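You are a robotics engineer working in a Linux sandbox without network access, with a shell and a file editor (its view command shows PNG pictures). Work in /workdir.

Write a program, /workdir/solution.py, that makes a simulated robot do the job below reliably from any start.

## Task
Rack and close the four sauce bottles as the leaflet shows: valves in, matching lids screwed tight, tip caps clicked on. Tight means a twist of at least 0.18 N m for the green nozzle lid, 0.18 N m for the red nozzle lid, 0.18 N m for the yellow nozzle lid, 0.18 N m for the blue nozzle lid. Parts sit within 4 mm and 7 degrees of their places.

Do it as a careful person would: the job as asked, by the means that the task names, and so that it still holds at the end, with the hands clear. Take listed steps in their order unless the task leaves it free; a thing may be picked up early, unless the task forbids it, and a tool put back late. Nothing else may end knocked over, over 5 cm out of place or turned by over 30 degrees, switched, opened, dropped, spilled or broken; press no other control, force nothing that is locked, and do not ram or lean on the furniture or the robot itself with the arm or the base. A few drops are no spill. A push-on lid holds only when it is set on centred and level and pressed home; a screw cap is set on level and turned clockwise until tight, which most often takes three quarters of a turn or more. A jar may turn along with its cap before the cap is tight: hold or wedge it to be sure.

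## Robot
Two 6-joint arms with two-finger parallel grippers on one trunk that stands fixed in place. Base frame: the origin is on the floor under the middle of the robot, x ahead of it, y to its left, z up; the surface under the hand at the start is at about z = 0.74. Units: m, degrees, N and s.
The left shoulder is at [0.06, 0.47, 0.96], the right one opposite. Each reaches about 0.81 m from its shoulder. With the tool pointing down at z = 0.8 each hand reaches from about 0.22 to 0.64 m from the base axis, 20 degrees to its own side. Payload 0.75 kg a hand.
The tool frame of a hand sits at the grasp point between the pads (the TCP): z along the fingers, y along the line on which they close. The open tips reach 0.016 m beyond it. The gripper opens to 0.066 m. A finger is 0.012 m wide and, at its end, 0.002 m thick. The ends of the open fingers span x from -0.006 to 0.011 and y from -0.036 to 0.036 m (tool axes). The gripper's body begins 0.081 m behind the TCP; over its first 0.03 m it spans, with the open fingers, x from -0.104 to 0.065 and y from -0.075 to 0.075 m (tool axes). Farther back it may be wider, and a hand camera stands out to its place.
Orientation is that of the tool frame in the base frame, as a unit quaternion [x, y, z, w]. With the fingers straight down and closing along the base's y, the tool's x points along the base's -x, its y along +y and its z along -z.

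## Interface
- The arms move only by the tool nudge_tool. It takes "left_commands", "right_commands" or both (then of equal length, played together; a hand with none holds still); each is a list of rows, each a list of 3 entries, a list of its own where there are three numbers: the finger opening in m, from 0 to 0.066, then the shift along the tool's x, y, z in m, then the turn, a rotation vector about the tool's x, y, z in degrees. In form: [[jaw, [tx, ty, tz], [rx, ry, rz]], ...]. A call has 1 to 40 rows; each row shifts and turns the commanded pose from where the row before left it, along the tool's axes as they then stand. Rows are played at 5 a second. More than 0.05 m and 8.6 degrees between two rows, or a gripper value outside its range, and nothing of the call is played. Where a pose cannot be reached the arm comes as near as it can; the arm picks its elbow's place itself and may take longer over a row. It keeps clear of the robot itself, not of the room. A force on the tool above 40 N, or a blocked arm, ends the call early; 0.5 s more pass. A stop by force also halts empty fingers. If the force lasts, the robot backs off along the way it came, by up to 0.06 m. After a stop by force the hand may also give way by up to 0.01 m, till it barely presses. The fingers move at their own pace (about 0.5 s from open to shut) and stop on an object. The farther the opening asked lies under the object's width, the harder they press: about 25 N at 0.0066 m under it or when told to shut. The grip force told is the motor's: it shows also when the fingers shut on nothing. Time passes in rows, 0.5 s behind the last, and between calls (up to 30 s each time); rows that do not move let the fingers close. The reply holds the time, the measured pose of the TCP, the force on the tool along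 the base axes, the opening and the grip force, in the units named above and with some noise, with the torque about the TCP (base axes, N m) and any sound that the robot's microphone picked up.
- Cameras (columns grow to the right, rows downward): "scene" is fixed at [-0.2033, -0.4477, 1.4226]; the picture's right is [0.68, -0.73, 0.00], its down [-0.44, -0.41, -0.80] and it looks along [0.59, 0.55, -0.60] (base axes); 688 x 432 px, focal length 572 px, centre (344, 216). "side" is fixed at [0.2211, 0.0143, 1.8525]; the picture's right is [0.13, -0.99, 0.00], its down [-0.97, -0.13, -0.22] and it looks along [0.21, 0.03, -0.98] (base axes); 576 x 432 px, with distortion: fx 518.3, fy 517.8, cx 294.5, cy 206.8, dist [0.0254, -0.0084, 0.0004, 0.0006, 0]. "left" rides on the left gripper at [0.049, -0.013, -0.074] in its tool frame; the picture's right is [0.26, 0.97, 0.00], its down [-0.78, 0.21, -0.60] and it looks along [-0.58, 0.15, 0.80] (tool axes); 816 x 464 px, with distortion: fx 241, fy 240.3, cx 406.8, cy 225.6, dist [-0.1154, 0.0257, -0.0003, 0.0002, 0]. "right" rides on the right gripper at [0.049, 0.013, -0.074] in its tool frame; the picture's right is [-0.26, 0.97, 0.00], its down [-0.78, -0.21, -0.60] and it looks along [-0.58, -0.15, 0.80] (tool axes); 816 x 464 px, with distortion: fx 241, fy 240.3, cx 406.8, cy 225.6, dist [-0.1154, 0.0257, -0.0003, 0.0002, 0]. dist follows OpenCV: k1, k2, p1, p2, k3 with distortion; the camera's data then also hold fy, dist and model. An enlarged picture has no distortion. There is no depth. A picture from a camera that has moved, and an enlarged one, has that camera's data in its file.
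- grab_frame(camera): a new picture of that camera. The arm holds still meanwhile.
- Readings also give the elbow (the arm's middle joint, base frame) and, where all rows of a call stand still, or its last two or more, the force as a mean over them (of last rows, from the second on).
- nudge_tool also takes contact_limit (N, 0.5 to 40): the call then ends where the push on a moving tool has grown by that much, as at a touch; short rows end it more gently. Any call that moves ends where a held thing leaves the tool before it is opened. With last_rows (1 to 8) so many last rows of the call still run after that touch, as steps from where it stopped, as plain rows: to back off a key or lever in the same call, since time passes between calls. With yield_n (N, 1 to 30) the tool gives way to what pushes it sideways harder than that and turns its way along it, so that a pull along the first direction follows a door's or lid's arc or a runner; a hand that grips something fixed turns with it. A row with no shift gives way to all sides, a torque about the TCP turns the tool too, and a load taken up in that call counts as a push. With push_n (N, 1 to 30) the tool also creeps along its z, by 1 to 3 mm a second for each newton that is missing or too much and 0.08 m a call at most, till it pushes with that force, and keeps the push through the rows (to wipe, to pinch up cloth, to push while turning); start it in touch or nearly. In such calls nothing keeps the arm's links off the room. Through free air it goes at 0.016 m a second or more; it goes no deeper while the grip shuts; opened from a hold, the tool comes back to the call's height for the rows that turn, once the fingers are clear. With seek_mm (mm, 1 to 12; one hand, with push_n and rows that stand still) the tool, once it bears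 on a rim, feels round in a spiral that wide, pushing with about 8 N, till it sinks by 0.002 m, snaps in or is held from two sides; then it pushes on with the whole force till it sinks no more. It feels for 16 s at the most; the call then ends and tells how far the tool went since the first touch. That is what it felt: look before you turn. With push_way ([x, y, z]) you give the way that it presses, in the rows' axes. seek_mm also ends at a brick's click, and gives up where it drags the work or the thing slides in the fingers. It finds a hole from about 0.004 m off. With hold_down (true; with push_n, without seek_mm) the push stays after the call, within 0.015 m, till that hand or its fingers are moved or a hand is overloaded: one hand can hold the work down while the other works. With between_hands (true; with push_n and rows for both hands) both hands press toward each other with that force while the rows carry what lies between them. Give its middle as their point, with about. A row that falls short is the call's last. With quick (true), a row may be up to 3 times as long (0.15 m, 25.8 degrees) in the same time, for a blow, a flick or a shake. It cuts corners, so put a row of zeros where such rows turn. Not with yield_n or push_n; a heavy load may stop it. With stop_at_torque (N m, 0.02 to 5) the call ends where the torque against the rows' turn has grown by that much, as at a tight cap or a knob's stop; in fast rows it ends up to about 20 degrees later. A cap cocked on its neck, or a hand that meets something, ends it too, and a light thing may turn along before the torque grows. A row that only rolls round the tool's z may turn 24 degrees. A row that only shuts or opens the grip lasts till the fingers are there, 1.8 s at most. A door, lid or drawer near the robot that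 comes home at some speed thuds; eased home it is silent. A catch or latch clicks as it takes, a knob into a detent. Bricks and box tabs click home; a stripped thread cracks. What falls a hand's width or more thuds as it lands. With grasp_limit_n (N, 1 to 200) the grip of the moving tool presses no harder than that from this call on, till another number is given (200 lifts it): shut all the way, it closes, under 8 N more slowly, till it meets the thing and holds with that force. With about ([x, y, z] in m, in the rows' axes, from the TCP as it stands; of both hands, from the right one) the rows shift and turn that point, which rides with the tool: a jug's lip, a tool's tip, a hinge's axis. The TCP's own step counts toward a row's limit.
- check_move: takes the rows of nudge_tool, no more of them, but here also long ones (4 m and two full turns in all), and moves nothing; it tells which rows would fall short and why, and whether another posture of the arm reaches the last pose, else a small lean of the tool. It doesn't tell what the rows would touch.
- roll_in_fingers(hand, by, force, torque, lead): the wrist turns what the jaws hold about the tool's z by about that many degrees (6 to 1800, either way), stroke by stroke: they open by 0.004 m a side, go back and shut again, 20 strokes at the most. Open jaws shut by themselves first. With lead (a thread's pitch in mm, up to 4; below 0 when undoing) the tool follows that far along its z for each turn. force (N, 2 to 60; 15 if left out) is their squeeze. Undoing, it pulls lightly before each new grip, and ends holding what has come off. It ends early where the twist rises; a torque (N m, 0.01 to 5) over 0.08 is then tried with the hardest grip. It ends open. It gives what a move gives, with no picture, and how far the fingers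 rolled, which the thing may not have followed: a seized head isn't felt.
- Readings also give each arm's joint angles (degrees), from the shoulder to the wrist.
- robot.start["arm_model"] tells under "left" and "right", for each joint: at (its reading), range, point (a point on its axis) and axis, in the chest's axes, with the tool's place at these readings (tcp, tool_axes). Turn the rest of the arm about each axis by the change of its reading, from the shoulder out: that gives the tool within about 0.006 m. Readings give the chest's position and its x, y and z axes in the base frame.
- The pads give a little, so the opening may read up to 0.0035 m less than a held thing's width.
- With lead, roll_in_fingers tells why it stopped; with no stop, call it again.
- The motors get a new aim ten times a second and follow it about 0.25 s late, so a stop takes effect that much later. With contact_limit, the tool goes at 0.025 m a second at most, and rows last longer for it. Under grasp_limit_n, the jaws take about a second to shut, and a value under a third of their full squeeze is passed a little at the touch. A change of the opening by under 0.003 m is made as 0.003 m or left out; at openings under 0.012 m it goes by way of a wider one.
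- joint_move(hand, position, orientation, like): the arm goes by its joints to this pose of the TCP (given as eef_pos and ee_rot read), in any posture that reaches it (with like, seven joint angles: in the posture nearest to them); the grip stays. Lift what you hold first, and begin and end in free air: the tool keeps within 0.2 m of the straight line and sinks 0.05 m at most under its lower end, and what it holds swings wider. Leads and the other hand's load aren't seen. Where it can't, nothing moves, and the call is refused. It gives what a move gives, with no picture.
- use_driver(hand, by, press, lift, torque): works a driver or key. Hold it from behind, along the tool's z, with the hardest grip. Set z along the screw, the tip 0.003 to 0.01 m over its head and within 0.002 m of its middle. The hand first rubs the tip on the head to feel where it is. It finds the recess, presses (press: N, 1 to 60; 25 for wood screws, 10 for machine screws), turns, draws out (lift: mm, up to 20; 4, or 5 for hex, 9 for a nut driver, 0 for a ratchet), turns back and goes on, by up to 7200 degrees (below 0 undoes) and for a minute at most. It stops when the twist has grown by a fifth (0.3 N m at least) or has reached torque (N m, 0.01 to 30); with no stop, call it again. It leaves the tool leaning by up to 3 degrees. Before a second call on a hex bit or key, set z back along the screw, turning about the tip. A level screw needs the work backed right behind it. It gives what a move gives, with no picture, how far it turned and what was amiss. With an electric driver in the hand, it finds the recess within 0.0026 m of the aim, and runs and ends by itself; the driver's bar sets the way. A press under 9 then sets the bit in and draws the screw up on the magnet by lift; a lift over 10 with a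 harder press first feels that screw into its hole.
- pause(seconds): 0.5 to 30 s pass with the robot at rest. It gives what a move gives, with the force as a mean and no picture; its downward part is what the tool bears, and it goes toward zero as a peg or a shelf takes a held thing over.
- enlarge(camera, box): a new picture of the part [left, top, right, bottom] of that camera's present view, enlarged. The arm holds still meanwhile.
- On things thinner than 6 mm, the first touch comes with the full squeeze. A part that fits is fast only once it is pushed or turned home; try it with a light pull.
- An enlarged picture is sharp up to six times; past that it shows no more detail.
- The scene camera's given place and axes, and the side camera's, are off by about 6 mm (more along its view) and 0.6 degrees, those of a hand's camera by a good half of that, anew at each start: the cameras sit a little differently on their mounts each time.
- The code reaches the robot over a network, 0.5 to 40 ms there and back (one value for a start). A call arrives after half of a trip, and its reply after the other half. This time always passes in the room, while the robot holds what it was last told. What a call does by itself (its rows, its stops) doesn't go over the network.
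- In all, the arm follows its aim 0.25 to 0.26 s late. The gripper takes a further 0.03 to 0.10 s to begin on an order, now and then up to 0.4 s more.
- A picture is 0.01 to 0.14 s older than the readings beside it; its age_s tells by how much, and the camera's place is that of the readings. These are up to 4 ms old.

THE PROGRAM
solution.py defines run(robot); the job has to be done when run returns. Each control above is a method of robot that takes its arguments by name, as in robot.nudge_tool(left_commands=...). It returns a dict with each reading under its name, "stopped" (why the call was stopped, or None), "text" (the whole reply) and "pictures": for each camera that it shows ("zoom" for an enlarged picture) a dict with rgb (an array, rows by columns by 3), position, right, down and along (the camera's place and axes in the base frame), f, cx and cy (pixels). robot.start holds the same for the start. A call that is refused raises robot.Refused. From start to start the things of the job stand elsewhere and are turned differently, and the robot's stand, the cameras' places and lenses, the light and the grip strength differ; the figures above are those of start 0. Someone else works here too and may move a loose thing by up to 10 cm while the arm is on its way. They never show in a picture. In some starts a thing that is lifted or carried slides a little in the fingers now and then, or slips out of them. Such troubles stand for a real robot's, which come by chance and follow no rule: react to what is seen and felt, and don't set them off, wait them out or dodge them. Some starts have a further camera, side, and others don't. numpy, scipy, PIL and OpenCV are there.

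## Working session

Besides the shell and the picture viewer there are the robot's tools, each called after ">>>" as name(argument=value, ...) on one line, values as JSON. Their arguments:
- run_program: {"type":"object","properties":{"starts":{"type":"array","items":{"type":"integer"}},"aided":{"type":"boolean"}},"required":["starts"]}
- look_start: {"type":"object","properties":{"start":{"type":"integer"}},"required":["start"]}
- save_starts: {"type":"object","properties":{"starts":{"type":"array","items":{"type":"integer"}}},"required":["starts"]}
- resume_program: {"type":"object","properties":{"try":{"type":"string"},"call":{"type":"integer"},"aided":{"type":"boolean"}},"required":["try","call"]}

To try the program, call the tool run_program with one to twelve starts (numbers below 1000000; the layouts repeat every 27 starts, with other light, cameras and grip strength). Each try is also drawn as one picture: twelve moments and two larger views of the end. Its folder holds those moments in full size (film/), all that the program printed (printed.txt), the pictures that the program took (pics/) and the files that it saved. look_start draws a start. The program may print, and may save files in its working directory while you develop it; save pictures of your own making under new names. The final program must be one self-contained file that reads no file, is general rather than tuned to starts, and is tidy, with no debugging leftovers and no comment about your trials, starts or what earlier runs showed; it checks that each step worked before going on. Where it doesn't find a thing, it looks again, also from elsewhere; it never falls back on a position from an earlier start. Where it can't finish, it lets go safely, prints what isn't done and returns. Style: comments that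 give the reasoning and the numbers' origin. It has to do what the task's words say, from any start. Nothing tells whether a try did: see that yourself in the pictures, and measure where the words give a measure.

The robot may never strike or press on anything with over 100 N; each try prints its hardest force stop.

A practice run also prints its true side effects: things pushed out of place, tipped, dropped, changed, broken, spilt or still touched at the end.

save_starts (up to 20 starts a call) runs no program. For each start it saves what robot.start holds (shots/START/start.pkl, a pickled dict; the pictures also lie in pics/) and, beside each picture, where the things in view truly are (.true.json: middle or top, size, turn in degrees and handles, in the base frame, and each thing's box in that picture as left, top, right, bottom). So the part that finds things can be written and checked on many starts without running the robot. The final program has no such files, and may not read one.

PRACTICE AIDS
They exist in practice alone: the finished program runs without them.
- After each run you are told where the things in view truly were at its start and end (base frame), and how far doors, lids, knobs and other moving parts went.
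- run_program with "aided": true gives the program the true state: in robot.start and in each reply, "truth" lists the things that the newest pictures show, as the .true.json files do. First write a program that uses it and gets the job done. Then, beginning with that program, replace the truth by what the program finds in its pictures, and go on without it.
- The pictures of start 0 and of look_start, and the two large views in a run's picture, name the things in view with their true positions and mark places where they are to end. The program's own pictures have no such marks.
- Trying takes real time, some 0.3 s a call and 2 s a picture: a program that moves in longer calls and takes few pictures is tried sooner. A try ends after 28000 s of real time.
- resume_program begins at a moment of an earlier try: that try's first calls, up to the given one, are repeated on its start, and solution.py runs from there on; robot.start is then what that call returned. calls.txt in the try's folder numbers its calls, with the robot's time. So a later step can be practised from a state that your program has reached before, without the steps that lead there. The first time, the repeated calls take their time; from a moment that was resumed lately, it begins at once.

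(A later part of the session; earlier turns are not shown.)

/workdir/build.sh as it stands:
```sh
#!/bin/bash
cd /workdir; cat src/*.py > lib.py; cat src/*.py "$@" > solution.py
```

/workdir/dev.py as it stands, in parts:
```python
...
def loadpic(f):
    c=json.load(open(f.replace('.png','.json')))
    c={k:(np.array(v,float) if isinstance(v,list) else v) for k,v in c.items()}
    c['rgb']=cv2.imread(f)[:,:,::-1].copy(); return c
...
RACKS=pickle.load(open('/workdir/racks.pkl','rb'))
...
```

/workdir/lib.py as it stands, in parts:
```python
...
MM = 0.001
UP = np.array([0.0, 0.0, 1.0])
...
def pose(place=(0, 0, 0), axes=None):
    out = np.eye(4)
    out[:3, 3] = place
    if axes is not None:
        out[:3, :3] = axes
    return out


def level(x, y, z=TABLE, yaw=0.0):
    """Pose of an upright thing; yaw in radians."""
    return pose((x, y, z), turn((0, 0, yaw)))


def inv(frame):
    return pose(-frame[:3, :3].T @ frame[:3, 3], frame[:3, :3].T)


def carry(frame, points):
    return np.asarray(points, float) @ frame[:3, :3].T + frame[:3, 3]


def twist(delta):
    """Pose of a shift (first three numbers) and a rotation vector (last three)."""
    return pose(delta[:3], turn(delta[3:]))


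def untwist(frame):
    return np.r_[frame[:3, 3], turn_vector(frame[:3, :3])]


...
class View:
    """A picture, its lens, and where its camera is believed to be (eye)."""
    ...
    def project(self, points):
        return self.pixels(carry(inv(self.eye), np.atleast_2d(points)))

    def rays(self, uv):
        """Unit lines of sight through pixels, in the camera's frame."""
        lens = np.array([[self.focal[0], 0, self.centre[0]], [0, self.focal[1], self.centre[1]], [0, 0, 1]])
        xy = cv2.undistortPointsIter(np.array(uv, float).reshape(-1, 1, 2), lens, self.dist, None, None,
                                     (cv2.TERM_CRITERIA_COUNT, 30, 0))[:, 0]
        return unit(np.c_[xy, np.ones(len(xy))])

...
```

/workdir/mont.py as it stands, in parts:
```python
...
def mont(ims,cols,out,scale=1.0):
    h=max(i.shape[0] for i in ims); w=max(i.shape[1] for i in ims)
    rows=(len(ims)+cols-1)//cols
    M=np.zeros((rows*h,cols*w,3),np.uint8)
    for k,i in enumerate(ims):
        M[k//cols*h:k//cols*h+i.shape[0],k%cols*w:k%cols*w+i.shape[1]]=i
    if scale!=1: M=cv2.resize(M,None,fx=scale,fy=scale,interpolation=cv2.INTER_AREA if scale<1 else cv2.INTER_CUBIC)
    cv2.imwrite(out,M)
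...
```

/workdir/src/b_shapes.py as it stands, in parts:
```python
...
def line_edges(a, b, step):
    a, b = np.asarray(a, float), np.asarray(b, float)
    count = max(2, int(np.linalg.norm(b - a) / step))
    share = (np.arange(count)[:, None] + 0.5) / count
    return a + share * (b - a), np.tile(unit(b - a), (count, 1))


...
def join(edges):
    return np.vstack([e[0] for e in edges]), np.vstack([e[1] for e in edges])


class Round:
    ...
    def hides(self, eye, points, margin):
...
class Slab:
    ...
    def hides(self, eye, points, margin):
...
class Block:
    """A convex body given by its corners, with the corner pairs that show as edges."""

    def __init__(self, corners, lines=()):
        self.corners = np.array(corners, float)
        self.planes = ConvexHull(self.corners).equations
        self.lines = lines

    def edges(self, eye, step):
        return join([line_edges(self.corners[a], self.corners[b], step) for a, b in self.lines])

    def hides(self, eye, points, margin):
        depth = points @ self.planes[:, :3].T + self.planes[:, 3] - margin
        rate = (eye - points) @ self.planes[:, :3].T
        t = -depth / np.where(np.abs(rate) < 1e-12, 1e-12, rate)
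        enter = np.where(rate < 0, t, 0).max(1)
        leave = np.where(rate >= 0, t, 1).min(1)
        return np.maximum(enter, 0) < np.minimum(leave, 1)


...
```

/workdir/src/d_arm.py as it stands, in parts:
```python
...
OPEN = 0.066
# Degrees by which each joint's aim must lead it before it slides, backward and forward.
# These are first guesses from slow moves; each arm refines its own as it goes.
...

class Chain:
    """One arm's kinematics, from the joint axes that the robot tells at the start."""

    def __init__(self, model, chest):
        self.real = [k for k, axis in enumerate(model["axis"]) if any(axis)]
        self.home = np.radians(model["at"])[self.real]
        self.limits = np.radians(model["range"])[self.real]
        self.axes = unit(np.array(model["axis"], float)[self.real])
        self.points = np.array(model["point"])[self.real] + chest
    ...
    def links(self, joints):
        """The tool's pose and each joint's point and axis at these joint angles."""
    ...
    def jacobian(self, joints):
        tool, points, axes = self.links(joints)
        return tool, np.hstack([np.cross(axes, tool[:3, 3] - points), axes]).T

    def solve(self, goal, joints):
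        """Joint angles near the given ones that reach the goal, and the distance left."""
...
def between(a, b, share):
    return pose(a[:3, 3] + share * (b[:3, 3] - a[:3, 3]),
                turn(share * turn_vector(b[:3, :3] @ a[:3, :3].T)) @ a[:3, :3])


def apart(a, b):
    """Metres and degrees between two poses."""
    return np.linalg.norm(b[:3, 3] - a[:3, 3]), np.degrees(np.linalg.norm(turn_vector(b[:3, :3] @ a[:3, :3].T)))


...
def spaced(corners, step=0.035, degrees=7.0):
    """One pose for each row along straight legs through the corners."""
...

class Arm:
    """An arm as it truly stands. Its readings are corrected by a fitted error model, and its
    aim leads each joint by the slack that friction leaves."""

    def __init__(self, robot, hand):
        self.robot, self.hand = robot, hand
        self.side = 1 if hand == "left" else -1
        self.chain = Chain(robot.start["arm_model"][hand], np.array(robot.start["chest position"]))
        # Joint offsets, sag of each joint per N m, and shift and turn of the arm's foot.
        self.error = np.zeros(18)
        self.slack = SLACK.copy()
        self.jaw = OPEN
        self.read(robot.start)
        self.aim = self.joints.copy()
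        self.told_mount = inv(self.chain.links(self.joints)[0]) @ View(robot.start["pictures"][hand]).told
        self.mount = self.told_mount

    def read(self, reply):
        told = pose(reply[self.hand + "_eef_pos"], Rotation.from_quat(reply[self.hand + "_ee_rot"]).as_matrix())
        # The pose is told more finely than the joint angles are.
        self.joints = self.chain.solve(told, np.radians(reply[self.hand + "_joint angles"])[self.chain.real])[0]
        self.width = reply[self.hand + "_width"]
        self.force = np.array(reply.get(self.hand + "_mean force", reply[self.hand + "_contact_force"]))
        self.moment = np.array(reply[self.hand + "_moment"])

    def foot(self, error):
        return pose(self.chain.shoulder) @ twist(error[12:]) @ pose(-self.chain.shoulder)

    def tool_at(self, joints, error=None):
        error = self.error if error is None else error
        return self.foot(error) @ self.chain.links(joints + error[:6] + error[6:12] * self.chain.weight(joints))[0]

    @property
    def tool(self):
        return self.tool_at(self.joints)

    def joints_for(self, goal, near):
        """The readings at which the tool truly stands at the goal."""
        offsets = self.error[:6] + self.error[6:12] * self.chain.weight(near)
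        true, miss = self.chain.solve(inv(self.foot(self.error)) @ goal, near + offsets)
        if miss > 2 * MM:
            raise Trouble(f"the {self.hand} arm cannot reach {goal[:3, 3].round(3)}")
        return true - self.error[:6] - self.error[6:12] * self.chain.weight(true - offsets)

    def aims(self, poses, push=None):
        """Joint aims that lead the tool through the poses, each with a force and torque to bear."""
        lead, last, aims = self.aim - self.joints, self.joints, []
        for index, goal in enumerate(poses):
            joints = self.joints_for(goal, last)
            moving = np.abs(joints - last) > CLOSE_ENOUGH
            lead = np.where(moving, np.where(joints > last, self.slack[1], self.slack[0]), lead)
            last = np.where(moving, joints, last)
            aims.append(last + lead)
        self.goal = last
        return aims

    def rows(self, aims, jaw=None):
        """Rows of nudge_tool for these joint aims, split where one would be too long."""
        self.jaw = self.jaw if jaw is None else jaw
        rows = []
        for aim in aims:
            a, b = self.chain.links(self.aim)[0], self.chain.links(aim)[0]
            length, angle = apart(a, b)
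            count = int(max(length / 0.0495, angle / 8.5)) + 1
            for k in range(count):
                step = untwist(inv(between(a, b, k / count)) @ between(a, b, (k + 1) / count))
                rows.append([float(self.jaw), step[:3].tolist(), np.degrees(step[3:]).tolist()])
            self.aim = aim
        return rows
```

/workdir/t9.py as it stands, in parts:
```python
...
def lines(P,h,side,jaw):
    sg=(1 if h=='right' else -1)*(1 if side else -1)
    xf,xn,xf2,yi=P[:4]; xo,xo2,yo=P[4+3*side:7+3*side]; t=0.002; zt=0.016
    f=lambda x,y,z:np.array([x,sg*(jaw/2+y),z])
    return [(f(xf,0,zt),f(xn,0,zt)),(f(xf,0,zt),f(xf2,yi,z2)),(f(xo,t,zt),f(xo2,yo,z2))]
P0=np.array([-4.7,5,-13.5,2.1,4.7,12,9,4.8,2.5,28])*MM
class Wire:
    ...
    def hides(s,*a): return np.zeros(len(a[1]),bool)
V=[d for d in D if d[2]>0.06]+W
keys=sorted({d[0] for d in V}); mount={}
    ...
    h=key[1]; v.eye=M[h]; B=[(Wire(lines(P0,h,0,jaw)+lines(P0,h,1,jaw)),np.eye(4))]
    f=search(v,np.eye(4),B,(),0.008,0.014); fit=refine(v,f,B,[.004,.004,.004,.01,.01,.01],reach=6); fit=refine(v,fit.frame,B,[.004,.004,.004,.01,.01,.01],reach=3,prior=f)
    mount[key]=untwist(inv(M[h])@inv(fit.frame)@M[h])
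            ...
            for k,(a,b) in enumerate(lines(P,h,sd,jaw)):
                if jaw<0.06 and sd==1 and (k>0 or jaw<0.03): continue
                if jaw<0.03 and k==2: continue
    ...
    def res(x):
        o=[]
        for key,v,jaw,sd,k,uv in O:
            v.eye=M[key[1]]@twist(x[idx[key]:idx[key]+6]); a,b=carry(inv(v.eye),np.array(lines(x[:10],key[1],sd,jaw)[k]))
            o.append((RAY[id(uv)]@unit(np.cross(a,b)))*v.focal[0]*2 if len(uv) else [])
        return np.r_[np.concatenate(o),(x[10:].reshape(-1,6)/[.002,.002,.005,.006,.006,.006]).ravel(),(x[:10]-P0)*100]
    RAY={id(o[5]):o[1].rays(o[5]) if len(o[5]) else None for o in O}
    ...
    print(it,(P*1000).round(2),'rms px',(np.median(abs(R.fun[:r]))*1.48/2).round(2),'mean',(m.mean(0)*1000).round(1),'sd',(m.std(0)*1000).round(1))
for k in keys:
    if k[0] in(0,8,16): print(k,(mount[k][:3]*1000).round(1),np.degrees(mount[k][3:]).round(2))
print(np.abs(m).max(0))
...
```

View /workdir/v/m2.png

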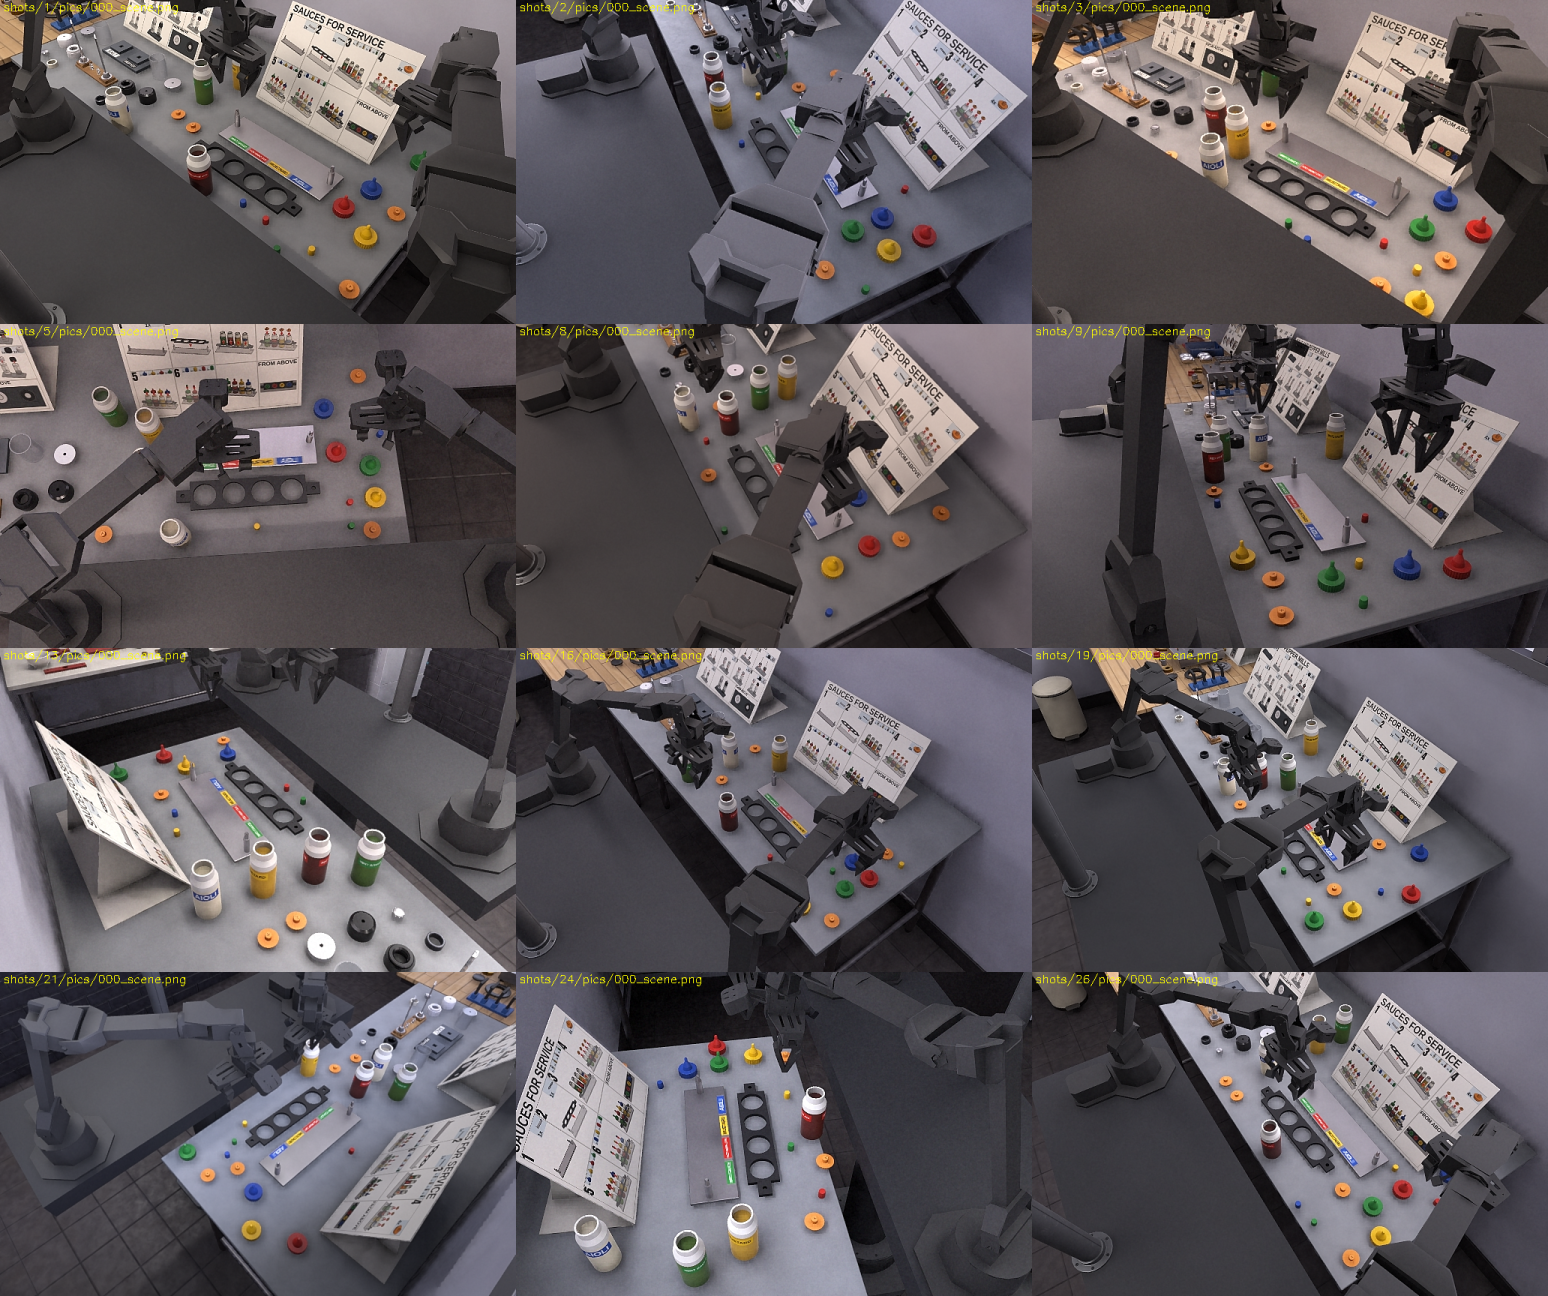

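```bash
cd /workdir; python3 mont.py v/m.png 2 1.45 shots/2/pics/000_side.png shots/2/pics/000_scene.png shots/5/pics/000_side.png shots/21/pics/000_scene.png; python3 -c "
import cv2; print(cv2.imread('v/m.png').shape)"; cat mont.py
```

```text
(1253, 1995, 3)
import sys,cv2,numpy as np
def mont(ims,cols,out,scale=1.0):
    h=max(i.shape[0] for i in ims); w=max(i.shape[1] for i in ims)
    rows=(len(ims)+cols-1)//cols
    M=np.zeros((rows*h,cols*w,3),np.uint8)
    for k,i in enumerate(ims):
        M[k//cols*h:k//cols*h+i.shape[0],k%cols*w:k%cols*w+i.shape[1]]=i
    if scale!=1: M=cv2.resize(M,None,fx=scale,fy=scale,interpolation=cv2.INTER_AREA if scale<1 else cv2.INTER_CUBIC)
    cv2.imwrite(out,M)
if __name__=='__main__':
    out=sys.argv[1];cols=int(sys.argv[2]);sc=float(sys.argv[3])
    ims=[]
    for f in sys.argv[4:]:
        i=cv2.imread(f); cv2.putText(i,f[-34:],(4,14),0,0.5,(0,255,255),1); ims.append(i)
    mont(ims,cols,out,sc)
```

View /workdir/v/m.png

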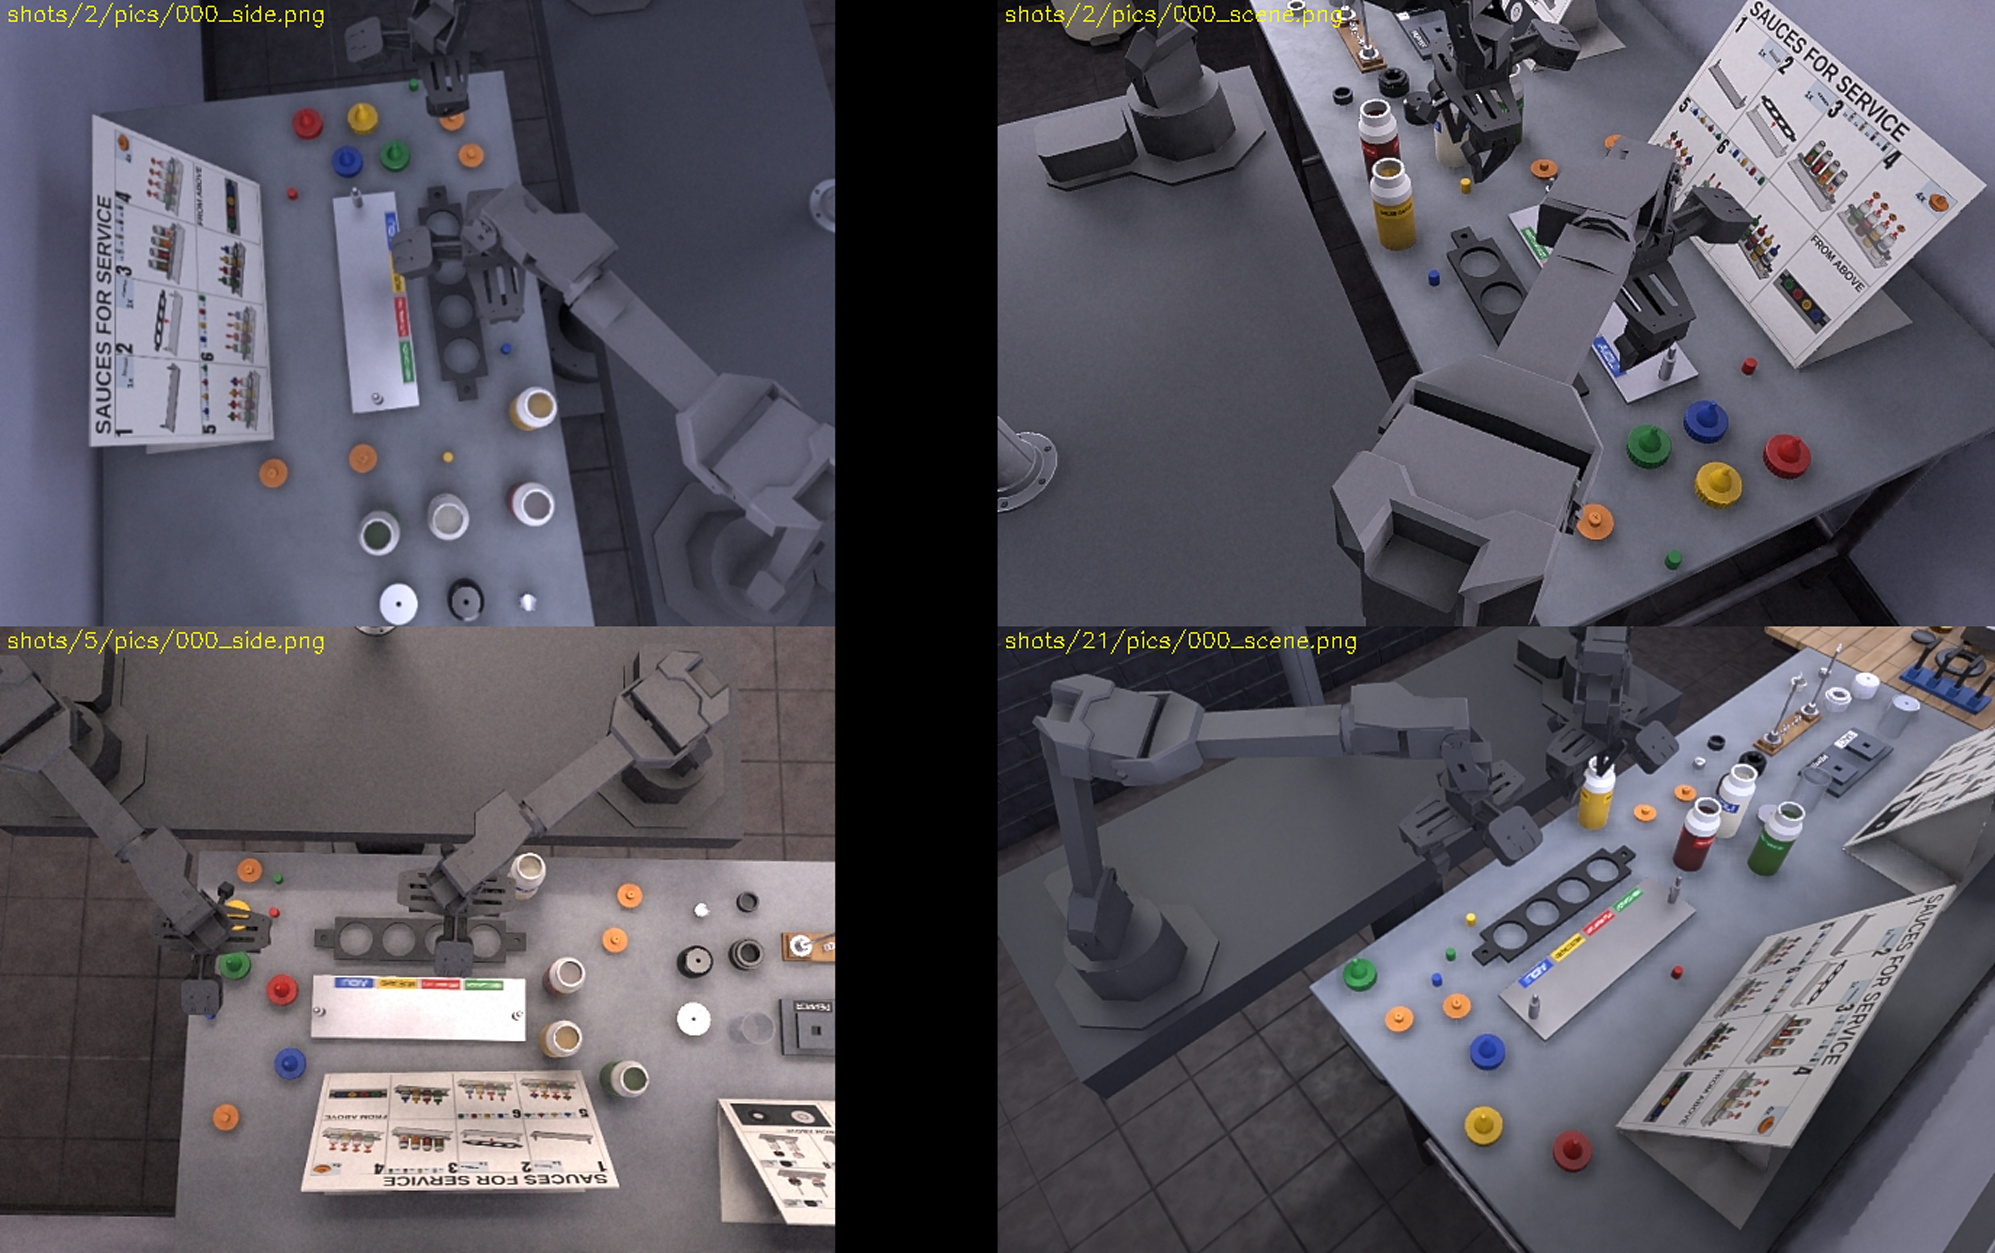

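```bash
cd /workdir; cat > t16.py <<'EOF'
from dev import *
from scipy.optimize import least_squares
# corners BL,BR,TR,TL (left = +y)
obs=[(2,'side',(0,0),[(273,439),(259,185),(93,115),(90,445)]),(2,'scene',(997.6,0),[None,(1797,368),(1986,185),None]),(5,'side',(0,626.4),[(581,1071),(325,1073),(302,1190),(619,1188)]),(21,'scene',(997.6,626.4),[(1793,930),(1617,1125),(1789,1147),(1956,886)])]
def cor(p,w,l,a): return carry(level(p[0],p[1],yaw=p[2]),[(0,w/2,0),(0,-w/2,0),(l*np.sin(a),-w/2,l*np.cos(a)),(l*np.sin(a),w/2,l*np.cos(a))])
V=[View(loadpic(f'shots/{s}/pics/000_{c}.png')) for s,c,_,_ in obs]
def res(x):
    o=[]
    for v,(s,c,off,P) in zip(V,obs):
        k=3+3*[2,5,21].index(s); uv=v.project(cor(x[k:k+3],*x[:3]))
        for a,b in zip(uv,P):
            if b: o+=list(a-((np.array(b)-off)/1.45-0.5))
    return o
r=least_squares(res,[0.42,0.3,0.5]+[0.7,0,0]*3); print(r.x,np.degrees(r.x[2]),np.round(r.fun,1),[RACKS[s] for s in(2,5,21)])
EOF
python3 t16.py
```

```text
[ 0.4264  0.2994  0.5199  0.6799  0.0284 -0.0001  0.5518  0.1463  0.0284  0.6368  0.1214  0.0767] 29.78573651891775 [ -1.4   0.5  -3.5  -1.1  -2.7   0.    0.6   2.2  -0.6   3.1  -3.6   4.2   1.1   1.   -0.9   0.9  -2.   -0.7   1.9  -0.9 -10.7   6.    2.1  -0.9   0.4  -3.5   5.6   1.3] [(np.float64(0.5099980961532086), np.float64(0.03943632677491868), np.float64(0.5)), (np.float64(0.4559980961532085), np.float64(0.08743632677491867), np.float64(0.5)), (np.float64(0.4529980961532085), np.float64(0.09656367322508128), np.float64(-0.5))]
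```

```bash
cd /workdir
python3 - <<'EOF'
import re
s=open('src/d_arm.py').read()
head=s[:s.index('class Arm:')]
head=head[:head.index('# Degrees by which')]+'''# Degrees by which each joint's aim must lead it before it slides, backward and forward, and
# what each N m of the arm's weight adds to that; measured by stepping the joints to and fro.
SLACK = np.radians([[-0.17, -0.32, 0, -0.2, -0.05, -0.18], [0.17, 0.1, 0.25, 0.25, 0.3, 0.18]])
SLACK_PER_NM = np.radians([[0, -0.22, -0.28, 0, -0.5, 0], [0, -0.055, -0.1, 0, -0.4, 0]])
# N m per radian by which a joint's motor answers a lead of its aim.
STIFFNESS = np.array([43, 265, 227, 10.4, 37, 10.4])
# A joint nearer than this to its goal is left alone: about 0.3 mm at the fingers.
CLOSE_ENOUGH = np.radians([0.04, 0.04, 0.05, 0.1, 0.08, 0.15])


class Trouble(Exception):
    """A step did not work; the text says what was seen."""


'''+head[head.index('class Chain:'):]
body='''class Arm:
    """An arm as it truly stands. Its readings are corrected by a fitted error model, and its
    aim leads each joint by the slack that friction leaves."""

    def __init__(self, robot, hand):
        self.robot, self.hand = robot, hand
        self.side = 1 if hand == "left" else -1
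        self.chain = Chain(robot.start["arm_model"][hand], np.array(robot.start["chest position"]))
        # Joint offsets, sag of each joint per N m, and shift and turn of the arm's foot.
        self.error = np.zeros(18)
        self.bias = np.zeros(6)
        self.jaw, self.load, self.heard = OPEN, 0.0, ""
        self.read(robot.start)
        self.aim = self.joints.copy()
        self.picture = View(robot.start["pictures"][hand])
        self.told_mounts = [inv(self.chain.links(self.joints)[0]) @ self.picture.told]
        self.mount = self.told_mounts[0]

    def read(self, reply):
        told = pose(reply[self.hand + "_eef_pos"], Rotation.from_quat(reply[self.hand + "_ee_rot"]).as_matrix())
        # The pose is told more finely than the joint angles are.
        self.angles = list(reply[self.hand + "_joint angles"])
        self.joints = self.chain.solve(told, np.radians(self.angles)[self.chain.real])[0]
        self.width = reply[self.hand + "_width"]
        self.squeeze = reply[self.hand + "_gripper_force"]
        self.force = np.array(reply.get(self.hand + "_mean force", reply[self.hand + "_contact_force"]))
        self.moment = np.array(reply[self.hand + "_moment"])

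    def foot(self, error):
        return pose(self.chain.shoulder) @ twist(error[12:]) @ pose(-self.chain.shoulder)

    def tool_at(self, joints, error=None, weight=None):
        error = self.error if error is None else error
        weight = self.chain.weight(joints) if weight is None else weight
        return self.foot(error) @ self.chain.links(joints + error[:6] + error[6:12] * weight)[0]

    @property
    def tool(self):
        return self.tool_at(self.joints)

    def joints_for(self, goal, near):
        """The readings at which the tool truly stands at the goal."""
        offsets = self.error[:6] + self.error[6:12] * self.chain.weight(near)
        true, miss = self.chain.solve(inv(self.foot(self.error)) @ goal, near + offsets)
        if miss > 3 * MM:
            raise Trouble(f"the {self.hand} arm cannot reach {goal[:3, 3].round(3)}")
        return true - self.error[:6] - self.error[6:12] * self.chain.weight(true - offsets)

    def aims(self, poses, push=(0, 0, 0), torque=(0, 0, 0)):
        """Joint aims that lead the tool through the poses while it bears its load and
        exerts a force and a torque."""
        self.origin = last = self.joints
        aims = []
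        for goal in poses:
            joints = self.joints_for(goal, last)
            slack = SLACK + SLACK_PER_NM * self.chain.weight(joints) + self.bias
            way = np.sign(joints - last) * (np.abs(joints - last) > CLOSE_ENOUGH)
            # A joint that is to stand still is aimed at the middle of its slack.
            last = np.where(way, joints, last)
            wrench = np.r_[np.add(push, self.load * UP), torque]
            aims.append(last + slack.mean(0) + way * (slack[1] - slack[0]) / 2
                        + self.chain.jacobian(joints)[1].T @ wrench / STIFFNESS)
            self.way, self.goal = way, last
        return aims

    def learn(self):
        """After a move through free air, lead the joints that fell short by a little more."""
        moved = (np.abs(self.goal - self.origin) > np.radians(0.15)) & (self.way != 0)
        self.bias = 0.95 * self.bias + 0.4 * moved * np.clip(self.goal - self.joints, -0.01, 0.01)

    def rows(self, aims):
        """Rows of nudge_tool for these joint aims, split where one would be too long."""
        rows = []
        for aim in aims:
            a, b = self.chain.links(self.aim)[0], self.chain.links(aim)[0]
            length, angle = apart(a, b)
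            count = int(max(length / 0.0495, angle / 8.5)) + 1
            for k in range(count):
                step = untwist(inv(between(a, b, k / count)) @ between(a, b, (k + 1) / count))
                rows.append([float(self.jaw), step[:3].tolist(), np.degrees(step[3:]).tolist()])
            self.aim = aim
        return rows

    def anchor(self):
        """Tell the arm its aim outright: at the start and after a stop it is not known."""
        slack = SLACK + SLACK_PER_NM * self.chain.weight(self.joints)
        self.aim = self.joints + slack.mean(0) + self.chain.jacobian(self.joints)[1][2] * self.load / STIFFNESS
        goal = self.chain.links(self.aim)[0]
        self.read(self.robot.joint_move(hand=self.hand, position=goal[:3, 3].tolist(), like=self.angles,
                                        orientation=Rotation.from_matrix(goal[:3, :3]).as_quat().tolist()))

    def move(self, *corners, step=0.04, degrees=7.5):
        """Go through free air along straight legs."""
        play({self: self.aims(spaced([self.tool, *corners], step, degrees))})
        self.learn()

    def settle(self, goal, point=(0, 0, 0), across=0.7 * MM, upright=1.2 * MM):
        """Go to a near goal and correct until the point (tool axes) stands there."""
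        for _ in range(5):
            miss = carry(self.tool, point) - carry(goal, point)
            if np.hypot(*miss[:2]) < across and abs(miss[2]) < upright and apart(self.tool, goal)[1] < 1:
                break
            self.move(goal, step=0.015)

    def grip(self, jaw, **options):
        self.jaw = jaw
        play({self: []}, **options)

    def view(self, box=None):
        """A picture of the hand's camera, or of a box in it, placed by the arm's true pose."""
        if box is None:
            picture = self.robot.grab_frame(camera=self.hand)["pictures"][self.hand]
        else:
            picture = self.robot.enlarge(camera=self.hand, box=box)["pictures"]["zoom"]
        view = View(picture, gains=self.picture.gains)
        # The camera's told place is fresher and finer than the last move's readings.
        self.told_mounts.append(inv(self.chain.links(self.joints)[0]) @ view.told)
        first = self.told_mounts[0]
        usual = first @ twist(np.median([untwist(inv(first) @ m) for m in self.told_mounts], axis=0))
        self.joints = view.joints = self.chain.solve(view.told @ inv(usual), self.joints)[0]
        view.arm, view.width = self, self.width
        self.place_view(view)
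        return view

    def place_view(self, view):
        tool = self.tool_at(view.joints)
        view.eye = tool @ self.mount
        view.blockers = [(block, tool @ pose((0, side * view.width / 2, 0))) for side, block in FINGERS]

    def zoom(self, points):
        """An enlarged picture that holds these points with some room around them."""
        self.picture.eye = self.tool @ self.mount
        uv = np.clip(self.picture.project(points), 0, self.picture.size)
        size = self.picture.size
        # Past six times an enlarged picture shows no more detail.
        half = size / 2 * min(1, max(1 / 6, ((np.ptp(uv, axis=0) + 16) / size).max()))
        middle = np.clip((uv.min(0) + uv.max(0)) / 2, half, size - half)
        return self.view([int(v) for v in np.r_[middle - half, middle + half]])


def play(aims, still=1, **options):
    """Play joint aims on one arm or on both together. Each moving row shakes the arm a
    little, so still rows follow."""
    rows = {arm: arm.rows(path) for arm, path in aims.items()}
    count = max(len(r) for r in rows.values()) + still
    for arm, own in rows.items():
        own += [[float(arm.jaw), [0, 0, 0], [0, 0, 0]]] * (count - len(own))
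    robot = next(iter(aims)).robot
    for first in range(0, count, 40):
        reply = robot.nudge_tool(**{arm.hand + "_commands": own[first:first + 40] for arm, own in rows.items()},
                                 **options)
        for arm in aims:
            arm.read(reply)
            arm.heard += reply["text"]
        if reply["stopped"]:
            for arm in aims:
                arm.anchor()
            raise Trouble(f"a move was stopped: {reply['stopped']}")
'''
open('src/d_arm.py','w').write(head+body)

s=open('src/b_shapes.py').read()
s=s.replace('''    """A convex body given by its corners, with the corner pairs that show as edges."""

    def __init__(self, corners, lines=()):
        self.corners = np.array(corners, float)
        self.planes = ConvexHull(self.corners).equations
        self.lines = lines

    def edges(self, eye, step):
        return join([line_edges(self.corners[a], self.corners[b], step) for a, b in self.lines])
''','''    """A convex body given by its corners, with the lines (two ends each) that show as edges; in mm."""

    def __init__(self, corners, lines=()):
        self.corners = np.array(corners, float) * MM
        self.planes = np.unique(ConvexHull(self.corners).equations.round(7), axis=0)
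        self.lines = np.array(lines, float) * MM

    def edges(self, eye, step):
        return join([line_edges(a, b, step) for a, b in self.lines])
''')
s+='''
# The leaflet: an A3 card that leans back by 30 degrees on a prop, from the middle of its foot.
CARD = [(0, 210, 0), (0, -210, 0), (148.5, -210, 257), (148.5, 210, 257)]
LEAFLET = Block(CARD + [(180, 210, 0), (180, -210, 0)], [(CARD[k - 1], CARD[k]) for k in range(4)])


def finger(side, sections):
    """A piece of a shut finger from its sections (z, least x, most x, least y, most y) in the tool's frame."""
    return side, Block([(x, side * y, z) for z, x0, x1, y0, y1 in sections for x in (x0, x1) for y in (y0, y1)])


# What the fingers hide from the hand's camera: a blade and a thick root each.
FINGERS = [finger(side, sections) for side in (1, -1) for sections in (
    [(16, -1.3, 8.7, 0, 2.3), (-40, -23, 19, 6, 25)], [(-36, -24, 21, 4, 29), (-50, -30, 27, -4, 31), (-80, -30, 27, -4, 31)])]
'''
open('src/b_shapes.py','w').write(s)
EOF
cat > t17.py <<'EOF'
from dev import *
M,P,mount=pickle.load(open('fingers.pkl','rb')); ims=[]
for s,h,k0 in((8,'right',4),(8,'left',0)):
  files=sorted(glob.glob(f'runs/007_start{s}/pics/*_{h}.png'))[1:]
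  for f,jaw in list(zip(files,(0.066,0.04,0.016,0)))[:3]:
    v=View(loadpic(f)); v.eye=M[h]@twist(mount[(s,h)]); im=cv2.convertScaleAbs(v.rgb[:,:,::-1],alpha=1.6)
    U,Vv=np.meshgrid(np.arange(0,816,2),np.arange(0,464,2)); R=v.rays(np.c_[U.ravel(),Vv.ravel()])@v.eye[:3,:3].T; pts=v.eye[:3,3]+0.3*R
    m=np.zeros(len(pts),bool)
    for side,b in FINGERS: m|=b.hides(v.eye[:3,3]-[0,side*jaw/2,0],pts-[0,side*jaw/2,0],0)
    m=cv2.resize(m.reshape(U.shape).astype(np.uint8),(816,464)); cv2.drawContours(im,cv2.findContours(m,cv2.RETR_LIST,cv2.CHAIN_APPROX_NONE)[0],-1,(0,255,255)); ims.append(im)
mont(ims,2,'v/m.png')
EOF
./build.sh; python3 t17.py
```

```text
(no output)
```

View /workdir/v/m.png

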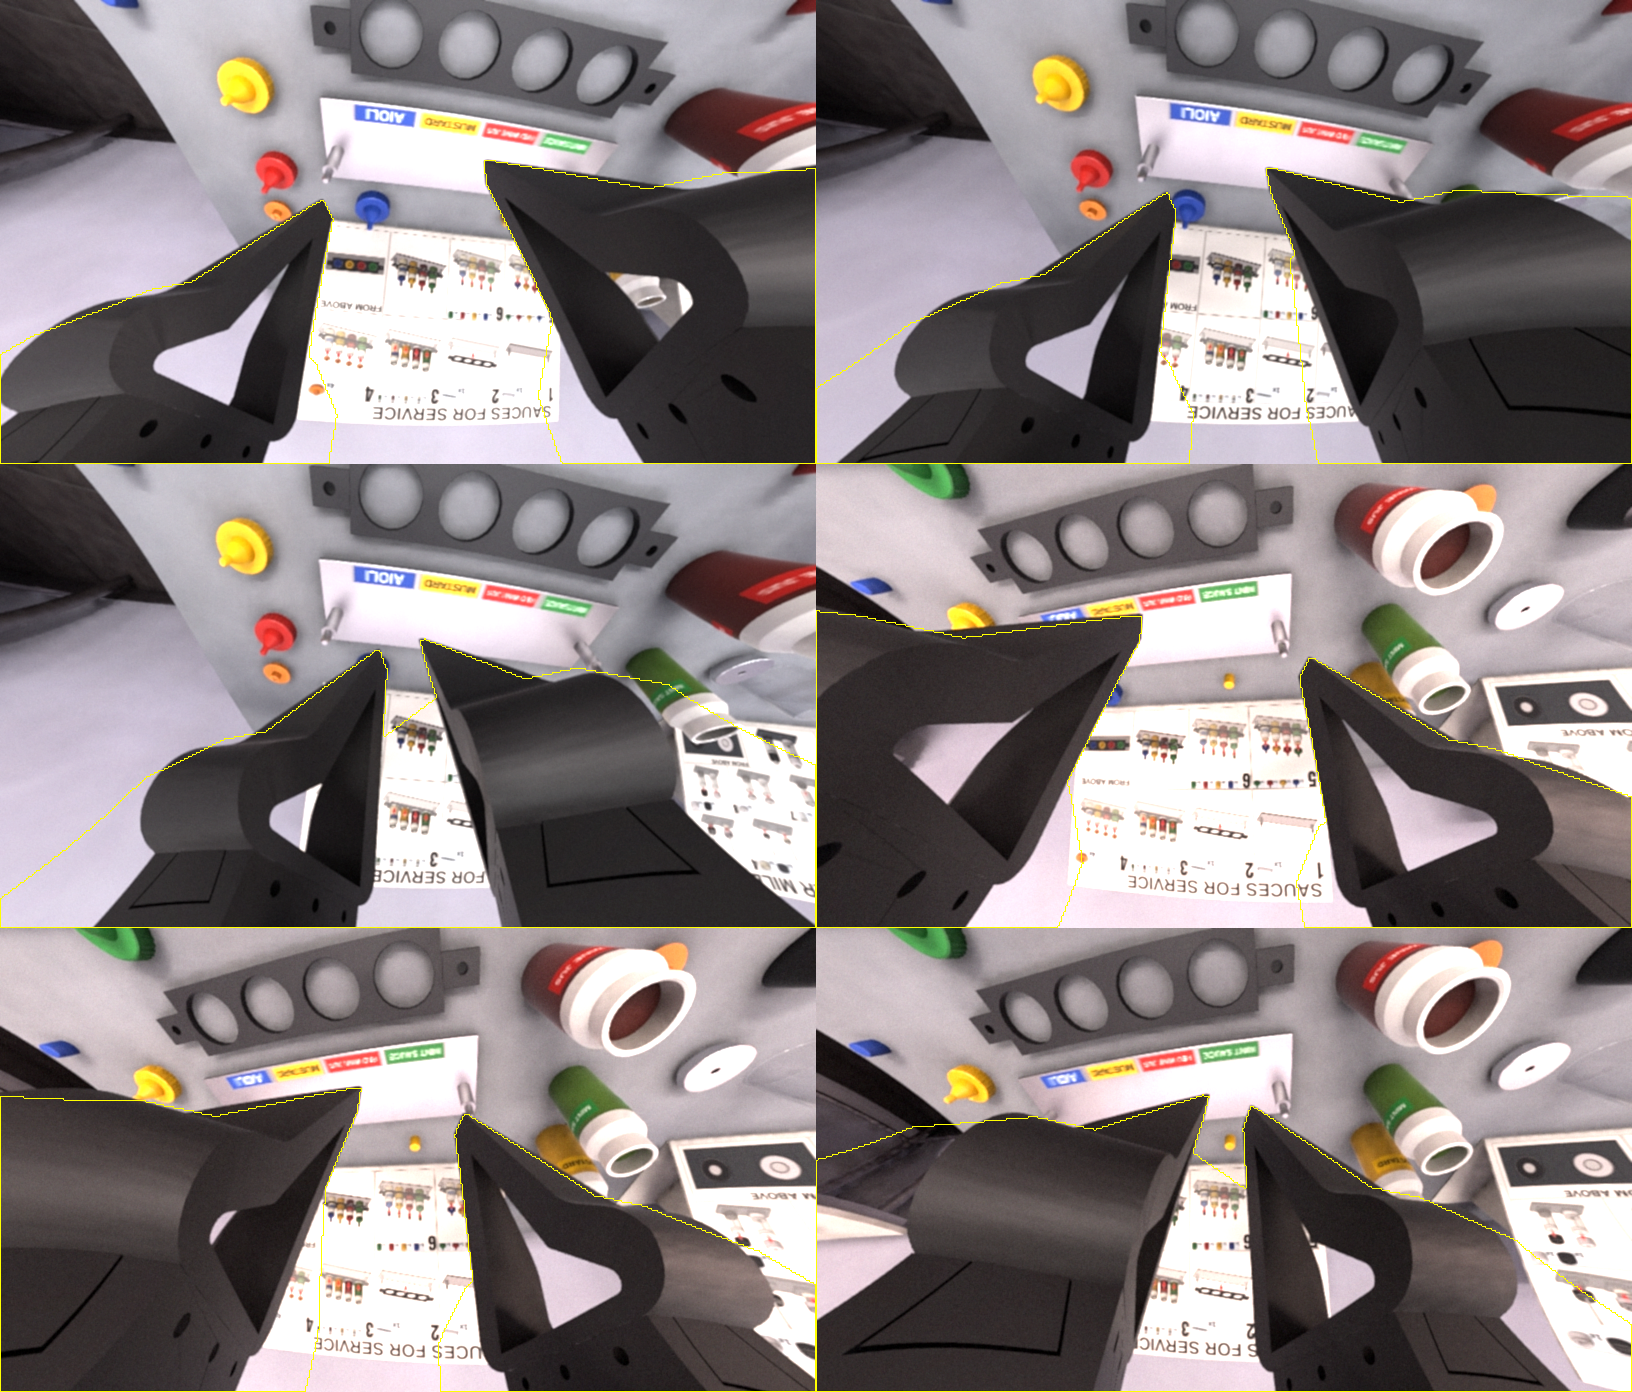

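```bash
cd /workdir; sed -i 's/\[(-36, -24, 21, 4, 29), (-50, -30, 27, -4, 31), (-80, -30, 27, -4, 31)\]/[(-36, -24, 21, 5, 29), (-50, -30, 27, 6, 31), (-80, -30, 27, 6, 31)]/' src/b_shapes.py; ./build.sh
python3 - <<'EOF'
s=open('t9.py').read()
s=s.replace("xf,xn,xf2,yi=P[:4]; xo,xo2,yo=P[4+3*side:7+3*side]; t=0.002; zt=0.016","xf,t,xf2,yi=P[:4]; xo,xo2,yo=P[4:7]; xn=xo; zt=0.016")
s=s.replace("P0=np.array([-4.7,5,-13.5,2.1,4.7,12,9,4.8,2.5,28])*MM","P0=np.array([-1.1,2,-11.3,3,8.5,13.7,14,0,0,0])*MM")
s=s.replace("V=[d for d in D if d[2]>0.06]+W","D=[d for d in D if d[0]!=(0,'right')]; V=[d for d in D if d[2]>0.06]+W")
s=s.replace("if jaw<0.06 and sd==1 and (k>0 or jaw<0.03): continue","if jaw<0.06 and sd==1 and (k==1 or jaw<0.03): continue")
s=s.replace(".006,.006,.006]).ravel()",".002,.002,.002]).ravel()").replace("[.004,.004,.004,.01,.01,.01]","[.004,.004,.004,.003,.003,.003]")
s=s.replace("for k in keys:\n    if k[0] in","r=0;E={}\nfor o in O: E.setdefault((o[3],o[4],round(o[2],2)),[]).extend(R.fun[r:r+len(o[5])]/2*(1 if o[0][1]=='left' else -1)); r+=len(o[5])\nprint({k:(round(np.median(v),2),round(np.median(np.abs(v)),2)) for k,v in E.items()})\nfor k in keys:\n    if k[0] in")
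open('t9.py','w').write(s)
EOF
python3 t9.py
```

```text
0 [ -1.26   2.11 -10.24   2.43   8.48  13.88  13.02   0.     0.     0.  ] rms px 0.14 mean [-0.1 -0.1  1.   0.   0.1 -0.4] sd [1.9 2.  3.8 0.4 0.6 2.4]
1 [-1.05  2.19 -9.94  2.4   8.69 14.22 12.69  0.    0.    0.  ] rms px 0.14 mean [-0.1 -0.1  0.6  0.   0.1 -0.4] sd [1.4 1.7 3.3 0.3 0.6 2. ]
2 [ -0.94   2.61 -10.11   2.55   8.68  13.83  14.38   0.     0.     0.  ] rms px 0.11 mean [-0.  -0.1  0.6  0.   0.  -0.1] sd [1.5 1.6 3.2 0.2 0.2 1.3]
3 [ -0.94   2.59 -10.15   2.57   8.65  13.99  13.92   0.     0.     0.  ] rms px 0.09 mean [-0.  -0.   0.3  0.   0.  -0.2] sd [1.6 1.6 3.3 0.1 0.2 1.1]
{(0, 0, 0.07): (np.float64(-0.0), np.float64(0.04)), (0, 1, 0.07): (np.float64(-0.01), np.float64(0.04)), (0, 2, 0.07): (np.float64(0.02), np.float64(0.08)), (1, 0, 0.07): (np.float64(-0.0), np.float64(0.04)), (1, 1, 0.07): (np.float64(-0.0), np.float64(0.05)), (1, 2, 0.07): (np.float64(0.01), np.float64(0.07)), (0, 0, 0.04): (np.float64(0.06), np.float64(0.07)), (0, 1, 0.04): (np.float64(-0.01), np.float64(0.07)), (0, 2, 0.04): (np.float64(0.15), np.float64(0.15)), (1, 0, 0.04): (np.float64(0.45), np.float64(0.45)), (1, 2, 0.04): (np.float64(-0.02), np.float64(0.16)), (0, 0, 0.02): (np.float64(-0.4), np.float64(0.4)), (0, 1, 0.02): (np.float64(0.0), np.float64(0.04))}
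(0, 'left') [ 1.6 -0.6  0.6] [ 0.    0.01 -0.  ]
(0, 'right') [ 3.3  0.5 -6.9] [-0.01  0.02 -0.03]
(8, 'left') [-1.7 -0.   3.2] [ 0.   -0.01  0.  ]
(8, 'right') [ 0.9 -2.6  3. ] [ 0.02  0.02 -0.08]
(16, 'left') [ 2.8 -2.   9.3] [ 0.01  0.05 -0.42]
(16, 'right') [-3.7  0.  -8.2] [-0.   -0.01 -0.  ]
[0.0046 0.0047 0.0093 0.0004 0.0009 0.0074]
```

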